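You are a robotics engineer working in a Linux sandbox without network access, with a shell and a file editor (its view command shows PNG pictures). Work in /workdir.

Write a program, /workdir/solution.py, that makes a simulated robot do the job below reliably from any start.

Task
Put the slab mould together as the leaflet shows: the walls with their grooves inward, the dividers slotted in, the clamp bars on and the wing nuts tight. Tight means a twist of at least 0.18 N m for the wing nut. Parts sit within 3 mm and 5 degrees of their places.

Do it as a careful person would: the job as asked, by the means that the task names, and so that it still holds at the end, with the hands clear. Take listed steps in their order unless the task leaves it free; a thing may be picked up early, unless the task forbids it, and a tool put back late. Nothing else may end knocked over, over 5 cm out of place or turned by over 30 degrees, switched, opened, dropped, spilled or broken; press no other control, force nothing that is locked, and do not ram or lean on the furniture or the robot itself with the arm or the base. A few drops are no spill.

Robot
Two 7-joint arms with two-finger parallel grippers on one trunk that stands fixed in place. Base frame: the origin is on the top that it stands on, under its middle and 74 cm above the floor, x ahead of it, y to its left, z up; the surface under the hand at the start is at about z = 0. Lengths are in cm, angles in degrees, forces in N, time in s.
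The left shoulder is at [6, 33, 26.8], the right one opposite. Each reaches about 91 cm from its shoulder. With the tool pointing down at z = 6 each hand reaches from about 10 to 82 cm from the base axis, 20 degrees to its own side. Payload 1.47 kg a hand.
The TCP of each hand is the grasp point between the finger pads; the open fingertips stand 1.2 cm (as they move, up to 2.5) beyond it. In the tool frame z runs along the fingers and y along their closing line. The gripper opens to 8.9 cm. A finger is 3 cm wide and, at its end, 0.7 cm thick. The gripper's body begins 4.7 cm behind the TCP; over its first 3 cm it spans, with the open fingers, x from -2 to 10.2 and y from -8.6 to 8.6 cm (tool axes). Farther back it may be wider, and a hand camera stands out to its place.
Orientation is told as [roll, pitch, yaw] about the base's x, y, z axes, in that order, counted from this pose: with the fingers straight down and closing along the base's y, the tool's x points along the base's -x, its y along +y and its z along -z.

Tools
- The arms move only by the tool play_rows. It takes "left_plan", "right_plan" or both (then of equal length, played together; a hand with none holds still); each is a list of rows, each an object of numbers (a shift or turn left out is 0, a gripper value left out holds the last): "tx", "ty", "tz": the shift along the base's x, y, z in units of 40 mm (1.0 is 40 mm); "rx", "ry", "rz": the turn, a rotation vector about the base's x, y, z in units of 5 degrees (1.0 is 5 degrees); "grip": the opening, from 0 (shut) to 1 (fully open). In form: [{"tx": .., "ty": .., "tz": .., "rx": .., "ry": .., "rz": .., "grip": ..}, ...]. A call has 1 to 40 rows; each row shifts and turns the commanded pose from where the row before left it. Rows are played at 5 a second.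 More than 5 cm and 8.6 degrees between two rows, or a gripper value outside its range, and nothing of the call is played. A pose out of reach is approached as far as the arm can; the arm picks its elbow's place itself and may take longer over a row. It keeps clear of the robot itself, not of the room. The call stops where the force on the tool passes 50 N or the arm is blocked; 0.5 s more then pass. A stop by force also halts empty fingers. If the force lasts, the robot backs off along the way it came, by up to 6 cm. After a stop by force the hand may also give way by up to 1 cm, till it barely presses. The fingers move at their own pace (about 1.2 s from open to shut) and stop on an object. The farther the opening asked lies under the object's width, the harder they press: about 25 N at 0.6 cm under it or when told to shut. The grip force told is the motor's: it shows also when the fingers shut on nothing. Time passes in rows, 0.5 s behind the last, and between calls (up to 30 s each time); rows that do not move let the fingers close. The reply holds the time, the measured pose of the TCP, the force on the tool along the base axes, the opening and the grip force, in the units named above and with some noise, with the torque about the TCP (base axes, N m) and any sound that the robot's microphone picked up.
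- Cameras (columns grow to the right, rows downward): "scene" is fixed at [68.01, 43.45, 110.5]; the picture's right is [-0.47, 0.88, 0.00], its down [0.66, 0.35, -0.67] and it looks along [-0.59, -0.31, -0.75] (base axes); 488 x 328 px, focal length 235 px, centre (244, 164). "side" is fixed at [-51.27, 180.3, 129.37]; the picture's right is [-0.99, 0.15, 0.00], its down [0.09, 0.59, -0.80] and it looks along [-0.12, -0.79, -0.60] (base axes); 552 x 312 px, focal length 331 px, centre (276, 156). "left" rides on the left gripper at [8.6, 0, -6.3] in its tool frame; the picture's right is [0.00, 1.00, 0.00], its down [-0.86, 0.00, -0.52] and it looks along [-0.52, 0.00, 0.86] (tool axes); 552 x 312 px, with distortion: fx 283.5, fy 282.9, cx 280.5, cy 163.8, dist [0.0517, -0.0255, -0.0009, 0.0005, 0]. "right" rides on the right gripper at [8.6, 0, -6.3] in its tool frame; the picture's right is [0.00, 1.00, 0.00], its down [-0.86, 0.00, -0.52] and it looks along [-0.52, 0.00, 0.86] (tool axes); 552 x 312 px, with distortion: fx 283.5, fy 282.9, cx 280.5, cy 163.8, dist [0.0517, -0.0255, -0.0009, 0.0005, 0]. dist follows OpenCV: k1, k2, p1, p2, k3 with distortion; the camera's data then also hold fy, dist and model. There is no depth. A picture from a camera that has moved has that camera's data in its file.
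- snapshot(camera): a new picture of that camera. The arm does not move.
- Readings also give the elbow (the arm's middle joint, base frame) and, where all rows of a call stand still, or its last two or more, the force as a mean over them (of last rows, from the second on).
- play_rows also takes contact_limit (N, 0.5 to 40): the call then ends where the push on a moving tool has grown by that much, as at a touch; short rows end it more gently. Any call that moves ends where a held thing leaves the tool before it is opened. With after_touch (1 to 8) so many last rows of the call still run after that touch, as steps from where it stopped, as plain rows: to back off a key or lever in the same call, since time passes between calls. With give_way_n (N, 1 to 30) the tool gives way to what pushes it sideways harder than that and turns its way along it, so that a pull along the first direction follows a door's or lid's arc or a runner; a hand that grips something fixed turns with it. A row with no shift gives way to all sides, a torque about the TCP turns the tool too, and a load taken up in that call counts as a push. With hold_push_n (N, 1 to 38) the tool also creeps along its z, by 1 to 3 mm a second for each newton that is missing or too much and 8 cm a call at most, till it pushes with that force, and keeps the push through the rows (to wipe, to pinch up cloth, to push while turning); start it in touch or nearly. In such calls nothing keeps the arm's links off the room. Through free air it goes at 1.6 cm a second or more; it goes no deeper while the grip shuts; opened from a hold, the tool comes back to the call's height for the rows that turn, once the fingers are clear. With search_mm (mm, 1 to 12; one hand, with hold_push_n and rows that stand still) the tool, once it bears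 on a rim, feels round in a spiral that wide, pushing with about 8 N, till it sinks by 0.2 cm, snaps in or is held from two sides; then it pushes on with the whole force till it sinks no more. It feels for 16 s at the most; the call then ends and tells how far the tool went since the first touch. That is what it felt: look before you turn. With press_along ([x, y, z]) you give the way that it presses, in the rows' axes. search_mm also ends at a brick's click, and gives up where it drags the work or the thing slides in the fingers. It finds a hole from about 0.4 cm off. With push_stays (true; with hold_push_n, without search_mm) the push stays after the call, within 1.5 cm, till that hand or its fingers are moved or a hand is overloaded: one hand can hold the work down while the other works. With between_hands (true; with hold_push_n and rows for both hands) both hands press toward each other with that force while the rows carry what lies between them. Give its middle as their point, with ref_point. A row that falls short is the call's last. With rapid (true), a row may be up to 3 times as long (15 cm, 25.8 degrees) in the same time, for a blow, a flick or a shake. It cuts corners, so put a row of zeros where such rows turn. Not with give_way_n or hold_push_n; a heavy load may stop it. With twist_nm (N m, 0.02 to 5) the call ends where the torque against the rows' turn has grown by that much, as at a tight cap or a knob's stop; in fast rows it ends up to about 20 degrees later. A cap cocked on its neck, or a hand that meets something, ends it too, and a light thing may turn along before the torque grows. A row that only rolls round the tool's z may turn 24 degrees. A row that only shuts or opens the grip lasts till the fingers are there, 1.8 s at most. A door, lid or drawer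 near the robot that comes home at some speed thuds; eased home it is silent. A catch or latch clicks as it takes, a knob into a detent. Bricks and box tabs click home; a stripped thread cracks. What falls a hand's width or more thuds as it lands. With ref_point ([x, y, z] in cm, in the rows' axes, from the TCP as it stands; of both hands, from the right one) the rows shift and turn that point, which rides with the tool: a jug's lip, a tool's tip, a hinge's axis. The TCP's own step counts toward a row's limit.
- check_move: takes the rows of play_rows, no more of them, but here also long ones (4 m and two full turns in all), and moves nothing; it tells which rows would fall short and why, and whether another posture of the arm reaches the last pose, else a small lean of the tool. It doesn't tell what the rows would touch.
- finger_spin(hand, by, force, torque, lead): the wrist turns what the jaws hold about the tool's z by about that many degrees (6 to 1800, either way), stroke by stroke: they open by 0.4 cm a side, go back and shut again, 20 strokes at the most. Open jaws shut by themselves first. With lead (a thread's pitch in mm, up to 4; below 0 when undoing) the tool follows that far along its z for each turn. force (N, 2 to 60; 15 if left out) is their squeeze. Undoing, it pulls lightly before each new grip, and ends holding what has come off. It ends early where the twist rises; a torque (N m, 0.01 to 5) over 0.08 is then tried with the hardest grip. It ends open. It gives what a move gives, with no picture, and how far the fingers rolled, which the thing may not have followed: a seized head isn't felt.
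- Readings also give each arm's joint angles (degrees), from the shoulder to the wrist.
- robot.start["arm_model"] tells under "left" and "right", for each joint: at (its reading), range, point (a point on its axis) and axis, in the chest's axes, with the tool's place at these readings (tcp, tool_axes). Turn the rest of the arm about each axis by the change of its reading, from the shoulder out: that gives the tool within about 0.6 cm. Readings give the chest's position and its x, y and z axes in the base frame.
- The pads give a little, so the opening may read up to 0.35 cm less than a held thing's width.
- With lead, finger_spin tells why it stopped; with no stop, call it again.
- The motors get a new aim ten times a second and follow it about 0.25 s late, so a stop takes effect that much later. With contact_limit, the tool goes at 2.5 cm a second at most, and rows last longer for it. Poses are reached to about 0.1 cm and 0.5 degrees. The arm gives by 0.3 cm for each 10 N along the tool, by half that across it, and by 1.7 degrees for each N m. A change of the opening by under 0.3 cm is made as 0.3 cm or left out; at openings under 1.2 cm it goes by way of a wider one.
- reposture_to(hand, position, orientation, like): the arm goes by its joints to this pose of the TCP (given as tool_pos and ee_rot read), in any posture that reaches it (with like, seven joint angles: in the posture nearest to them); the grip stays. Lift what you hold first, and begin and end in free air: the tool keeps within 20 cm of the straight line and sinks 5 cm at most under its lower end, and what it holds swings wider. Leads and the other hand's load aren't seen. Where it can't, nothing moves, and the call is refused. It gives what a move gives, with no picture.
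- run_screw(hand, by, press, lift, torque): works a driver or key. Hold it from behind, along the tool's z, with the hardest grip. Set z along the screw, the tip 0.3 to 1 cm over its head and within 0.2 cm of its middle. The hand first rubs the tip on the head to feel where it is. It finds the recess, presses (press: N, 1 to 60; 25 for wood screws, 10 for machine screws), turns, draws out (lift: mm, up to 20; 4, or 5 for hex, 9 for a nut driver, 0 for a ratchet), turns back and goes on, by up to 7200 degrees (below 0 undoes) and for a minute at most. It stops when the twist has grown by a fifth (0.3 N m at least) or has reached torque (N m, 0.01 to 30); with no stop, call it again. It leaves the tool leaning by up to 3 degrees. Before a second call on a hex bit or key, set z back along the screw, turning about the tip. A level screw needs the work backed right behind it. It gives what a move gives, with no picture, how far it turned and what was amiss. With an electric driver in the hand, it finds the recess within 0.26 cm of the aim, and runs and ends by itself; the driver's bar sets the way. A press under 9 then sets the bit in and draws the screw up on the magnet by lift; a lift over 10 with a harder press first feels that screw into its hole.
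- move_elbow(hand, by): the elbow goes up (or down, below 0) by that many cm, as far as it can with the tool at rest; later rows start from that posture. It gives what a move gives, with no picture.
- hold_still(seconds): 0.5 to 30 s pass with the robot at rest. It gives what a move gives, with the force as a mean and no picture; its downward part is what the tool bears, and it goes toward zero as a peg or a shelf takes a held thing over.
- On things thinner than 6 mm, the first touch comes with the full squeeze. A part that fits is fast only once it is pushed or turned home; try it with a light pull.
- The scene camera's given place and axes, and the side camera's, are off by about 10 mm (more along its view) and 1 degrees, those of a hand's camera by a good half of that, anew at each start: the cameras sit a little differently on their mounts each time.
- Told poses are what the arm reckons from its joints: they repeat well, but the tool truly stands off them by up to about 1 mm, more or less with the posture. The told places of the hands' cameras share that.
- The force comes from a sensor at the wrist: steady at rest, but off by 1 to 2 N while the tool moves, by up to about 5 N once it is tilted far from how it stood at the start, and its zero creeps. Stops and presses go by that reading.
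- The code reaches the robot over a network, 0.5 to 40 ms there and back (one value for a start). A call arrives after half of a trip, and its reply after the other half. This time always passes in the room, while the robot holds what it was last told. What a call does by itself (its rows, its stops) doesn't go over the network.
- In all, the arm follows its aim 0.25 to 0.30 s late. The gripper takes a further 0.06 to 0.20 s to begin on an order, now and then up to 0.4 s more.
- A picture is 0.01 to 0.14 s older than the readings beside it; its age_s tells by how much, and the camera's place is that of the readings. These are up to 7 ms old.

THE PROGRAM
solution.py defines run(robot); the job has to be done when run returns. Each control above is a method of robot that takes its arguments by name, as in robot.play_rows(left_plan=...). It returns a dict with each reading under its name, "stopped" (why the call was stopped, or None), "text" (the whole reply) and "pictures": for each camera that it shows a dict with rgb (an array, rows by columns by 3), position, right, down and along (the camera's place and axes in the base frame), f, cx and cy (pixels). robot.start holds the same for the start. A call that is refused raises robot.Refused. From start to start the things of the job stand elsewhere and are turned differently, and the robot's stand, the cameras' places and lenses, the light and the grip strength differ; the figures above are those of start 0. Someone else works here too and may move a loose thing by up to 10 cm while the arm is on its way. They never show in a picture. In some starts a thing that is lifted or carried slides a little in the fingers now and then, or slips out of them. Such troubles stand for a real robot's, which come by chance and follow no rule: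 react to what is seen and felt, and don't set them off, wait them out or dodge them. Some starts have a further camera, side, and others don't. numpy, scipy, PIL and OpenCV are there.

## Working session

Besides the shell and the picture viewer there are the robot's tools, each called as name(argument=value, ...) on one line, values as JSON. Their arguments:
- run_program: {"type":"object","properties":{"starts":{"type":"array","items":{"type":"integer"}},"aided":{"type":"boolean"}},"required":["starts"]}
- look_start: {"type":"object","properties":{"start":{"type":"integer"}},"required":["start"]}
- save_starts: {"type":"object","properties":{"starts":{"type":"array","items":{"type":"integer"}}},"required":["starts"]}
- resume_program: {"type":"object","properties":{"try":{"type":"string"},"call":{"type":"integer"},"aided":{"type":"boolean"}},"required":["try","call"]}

Start 0 reads:
clock: 0.0
left_tool_pos: [36.74, 13.51, 33.94]
left_ee_rot: [0.0, 0.0, 0.0]
left_contact_force: [0.0, 0.0, 0.0]
left_wrist_torque: [0.0, 0.0, 0.0]
left_gripper_width: 8.87
left_grasp_force: 0.1
left_joint angles: [61.2, -24.5, -22.8, 120.3, -9.3, 82.5, -138.5]
left_elbow: [4.01, 40.81, 55.5]
right_tool_pos: [41.23, -21.09, 29.86]
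right_ee_rot: [0.0, -0.1, 0.0]
right_contact_force: [0.0, 0.0, 0.0]
right_wrist_torque: [0.0, 0.0, 0.0]
right_gripper_width: 8.87
right_grasp_force: 0.1
right_joint angles: [79.6, -34.3, -47.4, 124.8, -24.9, 80.8, -138.1]
right_elbow: [7.42, -47.11, 52.98]
chest position: [0.01, 0.0, 26.81]
chest axes: [[1.0, 0.0004, 0.0], [-0.0004, 1.0, 0.0], [0.0, 0.0, 1.0]]
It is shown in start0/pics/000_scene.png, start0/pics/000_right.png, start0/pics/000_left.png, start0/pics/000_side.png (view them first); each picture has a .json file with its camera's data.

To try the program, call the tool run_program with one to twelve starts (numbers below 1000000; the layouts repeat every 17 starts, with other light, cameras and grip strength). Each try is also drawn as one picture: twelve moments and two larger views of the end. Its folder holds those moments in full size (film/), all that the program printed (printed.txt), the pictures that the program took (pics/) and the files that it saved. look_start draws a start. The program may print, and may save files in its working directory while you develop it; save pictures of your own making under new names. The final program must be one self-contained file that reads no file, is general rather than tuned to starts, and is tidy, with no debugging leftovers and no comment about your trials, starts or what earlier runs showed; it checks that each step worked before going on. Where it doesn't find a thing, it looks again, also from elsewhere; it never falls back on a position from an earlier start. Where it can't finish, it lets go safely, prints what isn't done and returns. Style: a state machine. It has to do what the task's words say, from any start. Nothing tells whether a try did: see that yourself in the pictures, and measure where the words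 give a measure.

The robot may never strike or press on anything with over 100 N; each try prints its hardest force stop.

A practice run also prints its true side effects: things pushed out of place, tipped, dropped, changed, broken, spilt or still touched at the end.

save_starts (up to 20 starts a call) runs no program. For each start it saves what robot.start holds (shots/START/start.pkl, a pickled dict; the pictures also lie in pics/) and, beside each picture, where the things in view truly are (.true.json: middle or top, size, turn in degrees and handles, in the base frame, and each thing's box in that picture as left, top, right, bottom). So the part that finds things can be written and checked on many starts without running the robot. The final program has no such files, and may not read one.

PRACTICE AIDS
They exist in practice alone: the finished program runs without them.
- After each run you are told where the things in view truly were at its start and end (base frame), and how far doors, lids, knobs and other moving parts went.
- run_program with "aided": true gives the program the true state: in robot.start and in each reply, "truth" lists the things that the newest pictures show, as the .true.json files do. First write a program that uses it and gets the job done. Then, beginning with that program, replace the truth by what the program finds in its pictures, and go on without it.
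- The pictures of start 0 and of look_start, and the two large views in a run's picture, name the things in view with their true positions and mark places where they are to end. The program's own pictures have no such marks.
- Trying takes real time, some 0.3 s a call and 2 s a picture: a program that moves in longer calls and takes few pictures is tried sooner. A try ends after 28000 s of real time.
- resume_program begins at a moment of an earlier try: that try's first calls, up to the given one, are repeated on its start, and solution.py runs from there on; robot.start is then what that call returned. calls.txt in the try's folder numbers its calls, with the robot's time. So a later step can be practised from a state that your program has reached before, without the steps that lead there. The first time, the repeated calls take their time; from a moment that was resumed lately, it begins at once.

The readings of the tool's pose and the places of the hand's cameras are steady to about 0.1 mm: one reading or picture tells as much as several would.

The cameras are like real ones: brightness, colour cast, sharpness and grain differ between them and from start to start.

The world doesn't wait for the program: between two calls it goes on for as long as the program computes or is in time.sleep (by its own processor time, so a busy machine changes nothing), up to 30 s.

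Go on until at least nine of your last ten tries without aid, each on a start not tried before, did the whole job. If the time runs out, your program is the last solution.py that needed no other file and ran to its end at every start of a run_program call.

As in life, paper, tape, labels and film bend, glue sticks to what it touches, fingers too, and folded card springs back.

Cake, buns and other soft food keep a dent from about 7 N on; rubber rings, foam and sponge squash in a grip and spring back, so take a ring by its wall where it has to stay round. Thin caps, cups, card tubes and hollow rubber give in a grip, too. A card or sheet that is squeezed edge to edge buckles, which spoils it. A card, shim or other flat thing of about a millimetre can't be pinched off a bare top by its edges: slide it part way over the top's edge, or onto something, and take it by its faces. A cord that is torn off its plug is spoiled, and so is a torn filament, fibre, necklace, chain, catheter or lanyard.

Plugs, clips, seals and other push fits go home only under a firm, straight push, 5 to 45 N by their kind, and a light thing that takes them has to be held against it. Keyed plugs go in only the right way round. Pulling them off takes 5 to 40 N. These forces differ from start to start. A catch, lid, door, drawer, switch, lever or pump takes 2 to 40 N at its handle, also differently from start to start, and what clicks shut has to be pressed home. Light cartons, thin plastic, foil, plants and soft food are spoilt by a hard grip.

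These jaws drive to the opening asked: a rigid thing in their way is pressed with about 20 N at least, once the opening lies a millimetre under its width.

```bash
cd /workdir; ls -laR . | head -50; cat start0/pics/*.json; nproc; free -g; python3 -c "import cv2, scipy, numpy; print(cv2.__version__, scipy.__version__, numpy.__version__)"
```

```text
.:
total 16
drwxr-xr-x  4 agent agent 4096 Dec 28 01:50 .
drwxr-xr-x 22 root  root  4096 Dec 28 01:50 ..
drwxr-xr-x  2 agent agent 4096 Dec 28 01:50 pics
drwxr-xr-x  3 agent agent 4096 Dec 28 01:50 start0

./pics:
total 8
drwxr-xr-x 2 agent agent 4096 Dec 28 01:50 .
drwxr-xr-x 4 agent agent 4096 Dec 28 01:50 ..

./start0:
total 12
drwxr-xr-x 3 agent agent 4096 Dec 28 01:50 .
drwxr-xr-x 4 agent agent 4096 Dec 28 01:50 ..
drwxr-xr-x 2 agent agent 4096 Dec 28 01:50 pics

./start0/pics:
total 1100
drwxr-xr-x 2 agent agent   4096 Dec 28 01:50 .
drwxr-xr-x 3 agent agent   4096 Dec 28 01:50 ..
-rw-r--r-- 1 agent agent    270 Jan  1  1970 000_left.json
-rw-r--r-- 1 agent agent 280239 Jan  1  1970 000_left.png
-rw-r--r-- 1 agent agent    274 Jan  1  1970 000_right.json
-rw-r--r-- 1 agent agent 237741 Jan  1  1970 000_right.png
-rw-r--r-- 1 agent agent    193 Jan  1  1970 000_scene.json
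-rw-r--r-- 1 agent agent 296076 Jan  1  1970 000_scene.png
-rw-r--r-- 1 agent agent    196 Jan  1  1970 000_side.json
-rw-r--r-- 1 agent agent 275833 Jan  1  1970 000_side.png
{"position": [28.1, 13.5, 40.18], "right": [-0.0004, 1.0, -0.0003], "down": [0.8552, 0.0005, 0.5182], "along": [0.5182, -0.0001, -0.8552], "f": 283.5, "cx": 280.5, "cy": 163.8, "fy": 282.9, "dist": [0.0517, -0.0255, -0.0009, 0.0005, 0], "model": "radial", "age_s": 0.08}{"position": [32.61, -21.13, 36.11], "right": [-0.0002, 1.0, -0.0006], "down": [0.8549, 0.0005, 0.5187], "along": [0.5187, -0.0004, -0.8549], "f": 283.5, "cx": 280.5, "cy": 163.8, "fy": 282.9, "dist": [0.0517, -0.0255, -0.0009, 0.0005, 0], "model": "radial", "age_s": 0.079}{"position": [68.01, 43.45, 110.5], "right": [-0.4731, 0.881, 0.0], "down": [0.6578, 0.3533, -0.6652], "along": [-0.586, -0.3147, -0.7467], "f": 234.6, "cx": 244.0, "cy": 164.0, "age_s": 0.093}{"position": [-51.27, 180.3, 129.37], "right": [-0.9883, 0.1528, 0.0], "down": [0.0911, 0.5889, -0.803], "along": [-0.1227, -0.7936, -0.5959], "f": 330.8, "cx": 276.0, "cy": 156.0, "age_s": 0.076}2
               total        used        free      shared  buff/cache   available
Mem:               3           0           3           0           0           3
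Swap:              0           0           0
4.12.0 1.16.1 2.3.5
```

View /workdir/start0/pics/000_scene.png

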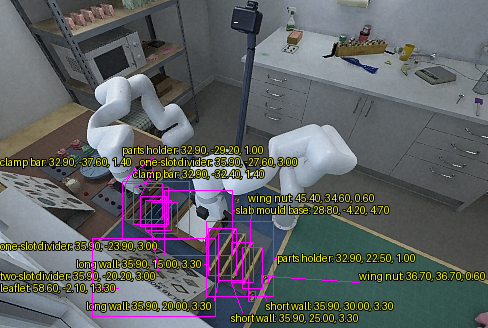

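View /workdir/start0/pics/000_right.png

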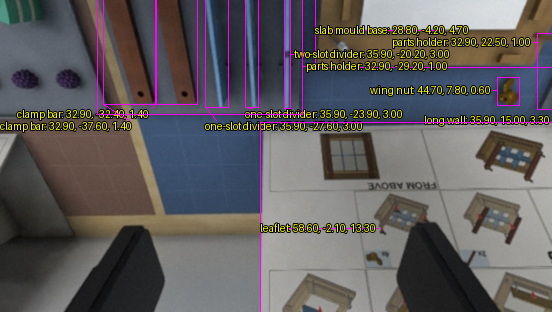

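View /workdir/start0/pics/000_left.png

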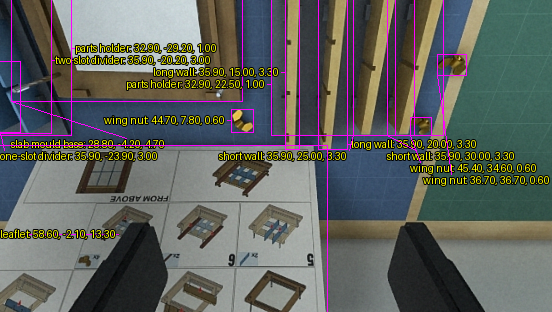

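View /workdir/start0/pics/000_side.png

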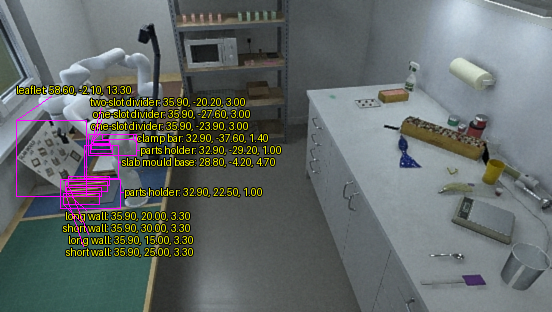

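save_starts(starts=[0,1,2,3,4,5,6,7,8,9,10,11,12,13,14,15,16])

```text
shots/0: start.pkl, pics/000_scene.true.json, pics/000_right.true.json, pics/000_left.true.json, pics/000_side.true.json
shots/1: start.pkl, pics/000_scene.true.json, pics/000_right.true.json, pics/000_left.true.json, pics/000_side.true.json
shots/2: start.pkl, pics/000_scene.true.json, pics/000_right.true.json, pics/000_left.true.json, pics/000_side.true.json
shots/3: start.pkl, pics/000_scene.true.json, pics/000_right.true.json, pics/000_left.true.json, pics/000_side.true.json
shots/4: start.pkl, pics/000_scene.true.json, pics/000_right.true.json, pics/000_left.true.json, pics/000_side.true.json
shots/5: start.pkl, pics/000_scene.true.json, pics/000_right.true.json, pics/000_left.true.json, pics/000_side.true.json
shots/6: start.pkl, pics/000_scene.true.json, pics/000_right.true.json, pics/000_left.true.json, pics/000_side.true.json
shots/7: start.pkl, pics/000_scene.true.json, pics/000_right.true.json, pics/000_left.true.json, pics/000_side.true.json
shots/8: start.pkl, pics/000_scene.true.json, pics/000_right.true.json, pics/000_left.true.json, pics/000_side.true.json
shots/9: start.pkl, pics/000_scene.true.json, pics/000_right.true.json, pics/000_left.true.json, pics/000_side.true.json
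shots/10: start.pkl, pics/000_scene.true.json, pics/000_right.true.json, pics/000_left.true.json, pics/000_side.true.json
shots/11: start.pkl, pics/000_scene.true.json, pics/000_right.true.json, pics/000_left.true.json, pics/000_side.true.json
shots/12: start.pkl, pics/000_scene.true.json, pics/000_right.true.json, pics/000_left.true.json, pics/000_side.true.json
shots/13: start.pkl, pics/000_scene.true.json, pics/000_right.true.json, pics/000_left.true.json, pics/000_side.true.json
shots/14: start.pkl, pics/000_scene.true.json, pics/000_right.true.json, pics/000_left.true.json, pics/000_side.true.json
shots/15: start.pkl, pics/000_scene.true.json, pics/000_right.true.json, pics/000_left.true.json, pics/000_side.true.json
shots/16: start.pkl, pics/000_scene.true.json, pics/000_right.true.json, pics/000_left.true.json, pics/000_side.true.json
```

```bash
cd /workdir; ls shots/0 shots/0/pics; cat shots/0/pics/000_scene.true.json; echo; python3 -c "
import pickle
d=pickle.load(open('shots/0/start.pkl','rb'))
for k,v in d.items():
    if k=='pictures':
        for c,p in v.items(): print(c,{a:(b if a!='rgb' else b.shape) for a,b in p.items()})
    else: print(repr(k),':',v)
"
```

```text
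shots/0:
pics
start.pkl

shots/0/pics:
000_left.json
000_left.png
000_left.true.json
000_right.json
000_right.png
000_right.true.json
000_scene.json
000_scene.png
000_scene.true.json
000_side.json
000_side.png
000_side.true.json
{"time_s": 0.0, "things": [{"name": "slab mould base", "centre": [28.8, -4.2, 4.7], "size": [24.4, 24.8, 9.4], "yaw": 179.0, "tilt": 0, "foot_top_z": [0.0, 9.4], "box": [164, 190, 232, 255]}, {"name": "long wall", "centre": [35.9, 20.0, 3.3], "size": [21.6, 1.2, 5.0], "yaw": -180.0, "tilt": 0, "foot_top_z": [0.8, 5.8], "box": [218, 233, 245, 280]}, {"name": "short wall", "centre": [35.9, 30.0, 3.3], "size": [17.1, 1.2, 5.0], "yaw": -180.0, "tilt": 0, "foot_top_z": [0.8, 5.8], "box": [242, 247, 262, 288]}, {"name": "one-slot divider", "centre": [35.9, -23.9, 3.0], "size": [17.1, 0.4, 4.4], "yaw": -180.0, "tilt": 0, "foot_top_z": [0.8, 5.2], "box": [145, 200, 171, 230]}, {"name": "clamp bar", "centre": [32.9, -32.4, 1.4], "size": [24.4, 2.2, 1.2], "yaw": -180.0, "tilt": 0, "foot_top_z": [0.8, 2.0], "box": [133, 187, 168, 224]}, {"name": "long wall", "centre": [35.9, 15.0, 3.3], "size": [21.6, 1.2, 5.0], "yaw": -180.0, "tilt": 0, "foot_top_z": [0.8, 5.8], "box": [208, 228, 236, 275]}, {"name": "short wall", "centre": [35.9, 25.0, 3.3], "size": [17.1, 1.2, 5.0], "yaw": -180.0, "tilt": 0, "foot_top_z": [0.8, 5.8], "box": [231, 242, 253, 282]}, {"name": "one-slot divider", "centre": [35.9, -27.6, 3.0], "size": [17.1, 0.4, 4.4], "yaw": -180.0, "tilt": 0, "foot_top_z": [0.8, 5.2], "box": [140, 196, 166, 226]}, {"name": "clamp bar", "centre": [32.9, -37.6, 1.4], "size": [24.4, 2.2, 1.2], "yaw": -180.0, "tilt": 0, "foot_top_z": [0.8, 2.0], "box": [125, 183, 162, 219]}, {"name": "two-slot divider", "centre": [35.9, -20.2, 3.0], "size": [17.5, 0.4, 4.4], "yaw":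 -180.0, "tilt": 0, "foot_top_z": [0.8, 5.2], "box": [151, 202, 177, 233]}, {"name": "wing nut", "centre": [45.4, 34.6, 0.6], "size": [3.5, 1.7, 2.1], "yaw": 52.0, "tilt": 115, "foot_top_z": [-0.6, 1.8], "box": [248, 291, 255, 301]}, {"name": "wing nut", "centre": [44.7, 7.8, 0.6], "size": [3.5, 1.7, 2.1], "yaw": -144.0, "tilt": 115, "foot_top_z": [-0.6, 1.8]}, {"name": "wing nut", "centre": [36.7, 36.7, 0.6], "size": [3.5, 1.7, 2.1], "yaw": 69.0, "tilt": 115, "foot_top_z": [-0.6, 1.8], "box": [261, 275, 268, 283]}, {"name": "parts holder", "centre": [32.9, -29.2, 1.0], "size": [21.5, 28.0, 2.0], "yaw": -90.0, "tilt": 0, "foot_top_z": [0.0, 2.0], "box": [122, 181, 189, 239]}, {"name": "leaflet", "centre": [58.6, -2.1, 13.3], "size": [42.0, 19.3, 26.5], "yaw": -90.0, "tilt": 0, "foot_top_z": [0.0, 26.5], "box": [92, 238, 215, 316]}, {"name": "parts holder", "centre": [32.9, 22.5, 1.0], "size": [20.0, 28.0, 2.0], "yaw": -90.0, "tilt": 0, "foot_top_z": [0.0, 2.0], "box": [206, 221, 273, 296]}]}
'stopped' : None
'text' : clock: 0.0
left_tool_pos: [36.74, 13.51, 33.94]
left_ee_rot: [0.0, 0.0, 0.0]
left_contact_force: [0.0, 0.0, 0.0]
left_wrist_torque: [0.0, 0.0, 0.0]
left_gripper_width: 8.87
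left_grasp_force: 0.1
left_joint angles: [61.2, -24.5, -22.8, 120.3, -9.3, 82.5, -138.5]
left_elbow: [4.01, 40.81, 55.5]
right_tool_pos: [41.23, -21.09, 29.86]
right_ee_rot: [0.0, -0.1, 0.0]
right_contact_force: [0.0, 0.0, 0.0]
right_wrist_torque: [0.0, 0.0, 0.0]
right_gripper_width: 8.87
right_grasp_force: 0.1
right_joint angles: [79.6, -34.3, -47.4, 124.8, -24.9, 80.8, -138.1]
right_elbow: [7.42, -47.11, 52.98]
chest position: [0.01, 0.0, 26.81]
chest axes: [[1.0, 0.0004, 0.0], [-0.0004, 1.0, 0.0], [0.0, 0.0, 1.0]]
'clock' : 0.0
'left_tool_pos' : [36.74, 13.51, 33.94]
'left_ee_rot' : [0.0, 0.0, 0.0]
'left_contact_force' : [0.0, 0.0, 0.0]
'left_wrist_torque' : [0.0, 0.0, 0.0]
'left_gripper_width' : 8.87
'left_grasp_force' : 0.1
'left_joint angles' : [61.2, -24.5, -22.8, 120.3, -9.3, 82.5, -138.5]
'left_elbow' : [4.01, 40.81, 55.5]
'right_tool_pos' : [41.23, -21.09, 29.86]
'right_ee_rot' : [0.0, -0.1, 0.0]
'right_contact_force' : [0.0, 0.0, 0.0]
'right_wrist_torque' : [0.0, 0.0, 0.0]
'right_gripper_width' : 8.87
'right_grasp_force' : 0.1
'right_joint angles' : [79.6, -34.3, -47.4, 124.8, -24.9, 80.8, -138.1]
'right_elbow' : [7.42, -47.11, 52.98]
'chest position' : [0.01, 0.0, 26.81]
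'chest axes' : [[1.0, 0.0004, 0.0], [-0.0004, 1.0, 0.0], [0.0, 0.0, 1.0]]
scene {'position': array([ 68.01,  43.45, 110.5 ]), 'right': array([-0.4731,  0.881 ,  0.    ]), 'down': array([ 0.6578,  0.3533, -0.6652]), 'along': array([-0.586 , -0.3147, -0.7467]), 'f': 234.6, 'cx': 244.0, 'cy': 164.0, 'age_s': 0.093, 'rgb': (328, 488, 3)}
right {'position': array([ 32.61, -21.13,  36.11]), 'right': array([-2.e-04,  1.e+00, -6.e-04]), 'down': array([8.549e-01, 5.000e-04, 5.187e-01]), 'along': array([ 5.187e-01, -4.000e-04, -8.549e-01]), 'f': 283.5, 'cx': 280.5, 'cy': 163.8, 'fy': 282.9, 'dist': array([ 0.0517, -0.0255, -0.0009,  0.0005,  0.    ]), 'model': 'radial', 'age_s': 0.079, 'rgb': (312, 552, 3)}
left {'position': array([28.1 , 13.5 , 40.18]), 'right': array([-4.e-04,  1.e+00, -3.e-04]), 'down': array([8.552e-01, 5.000e-04, 5.182e-01]), 'along': array([ 5.182e-01, -1.000e-04, -8.552e-01]), 'f': 283.5, 'cx': 280.5, 'cy': 163.8, 'fy': 282.9, 'dist': array([ 0.0517, -0.0255, -0.0009,  0.0005,  0.    ]), 'model': 'radial', 'age_s': 0.08, 'rgb': (312, 552, 3)}
side {'position': array([-51.27, 180.3 , 129.37]), 'right': array([-0.9883,  0.1528,  0.    ]), 'down': array([ 0.0911,  0.5889, -0.803 ]), 'along': array([-0.1227, -0.7936, -0.5959]), 'f': 330.8, 'cx': 276.0, 'cy': 156.0, 'age_s': 0.076, 'rgb': (312, 552, 3)}
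'arm_model' : {'left': {'at': [61.23, -24.51, -22.76, 120.34, -9.34, 82.53, -138.47], 'range': [[-175.0, 175.0], [-116.0, 118.0], [-175.0, 175.0], [-3.0, 181.0], [-175.0, 175.0], [-95.0, 178.0], [-175.0, 175.0]], 'point': [[6.0, 33.0, 0.0], [6.0, 33.0, 0.0], [0.15, 43.65, 26.66], [4.05, 40.77, 28.67], [31.04, 18.53, 31.82], [31.04, 18.53, 31.82], [36.73, 13.49, 22.12]], 'axis': [[0.0, 0.0, -1.0], [0.8766, 0.4813, 0.0], [0.1997, -0.3636, -0.9099], [0.6388, 0.7524, -0.1605], [-0.7421, 0.6577, 0.1295], [0.6633, 0.7484, 0.0004], [-0.0006, 0.0, 1.0]], 'slides': [False, False, False, False, False, False, False], 'tcp': [36.74, 13.49, 7.14], 'tool_axes': [[-1.0, 0.0003, -0.0006], [0.0003, 1.0, 0.0], [0.0006, 0.0, -1.0]]}, 'right': {'at': [79.58, -34.32, -47.38, 124.83, -24.88, 80.83, -138.09], 'range': [[-175.0, 175.0], [-116.0, 118.0], [-175.0, 175.0], [-3.0, 181.0], [-175.0, 175.0], [-95.0, 178.0], [-175.0, 175.0]], 'point': [[6.0, -33.0, 0.0], [6.0, -33.0, 0.0], [3.01, -49.25, 24.2], [7.34, -47.06, 26.21], [35.53, -26.17, 27.73], [35.53, -26.17, 27.73], [41.2, -21.09, 18.03]], 'axis': [[0.0, 0.0, 1.0], [-0.9835, 0.1809, 0.0], [-0.102, -0.5545, 0.8259], [-0.5561, 0.7202, 0.4148], [0.7353, 0.659, -0.1584], [-0.6675, 0.7446, -0.0007], [0.0011, 0.0, -1.0]], 'slides': [False, False, False, False, False, False, False], 'tcp': [41.22, -21.09, 3.05], 'tool_axes': [[-1.0, 0.0007, -0.0011], [0.0007, 1.0, 0.0001], [0.0011, 0.0, -1.0]]}}
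```

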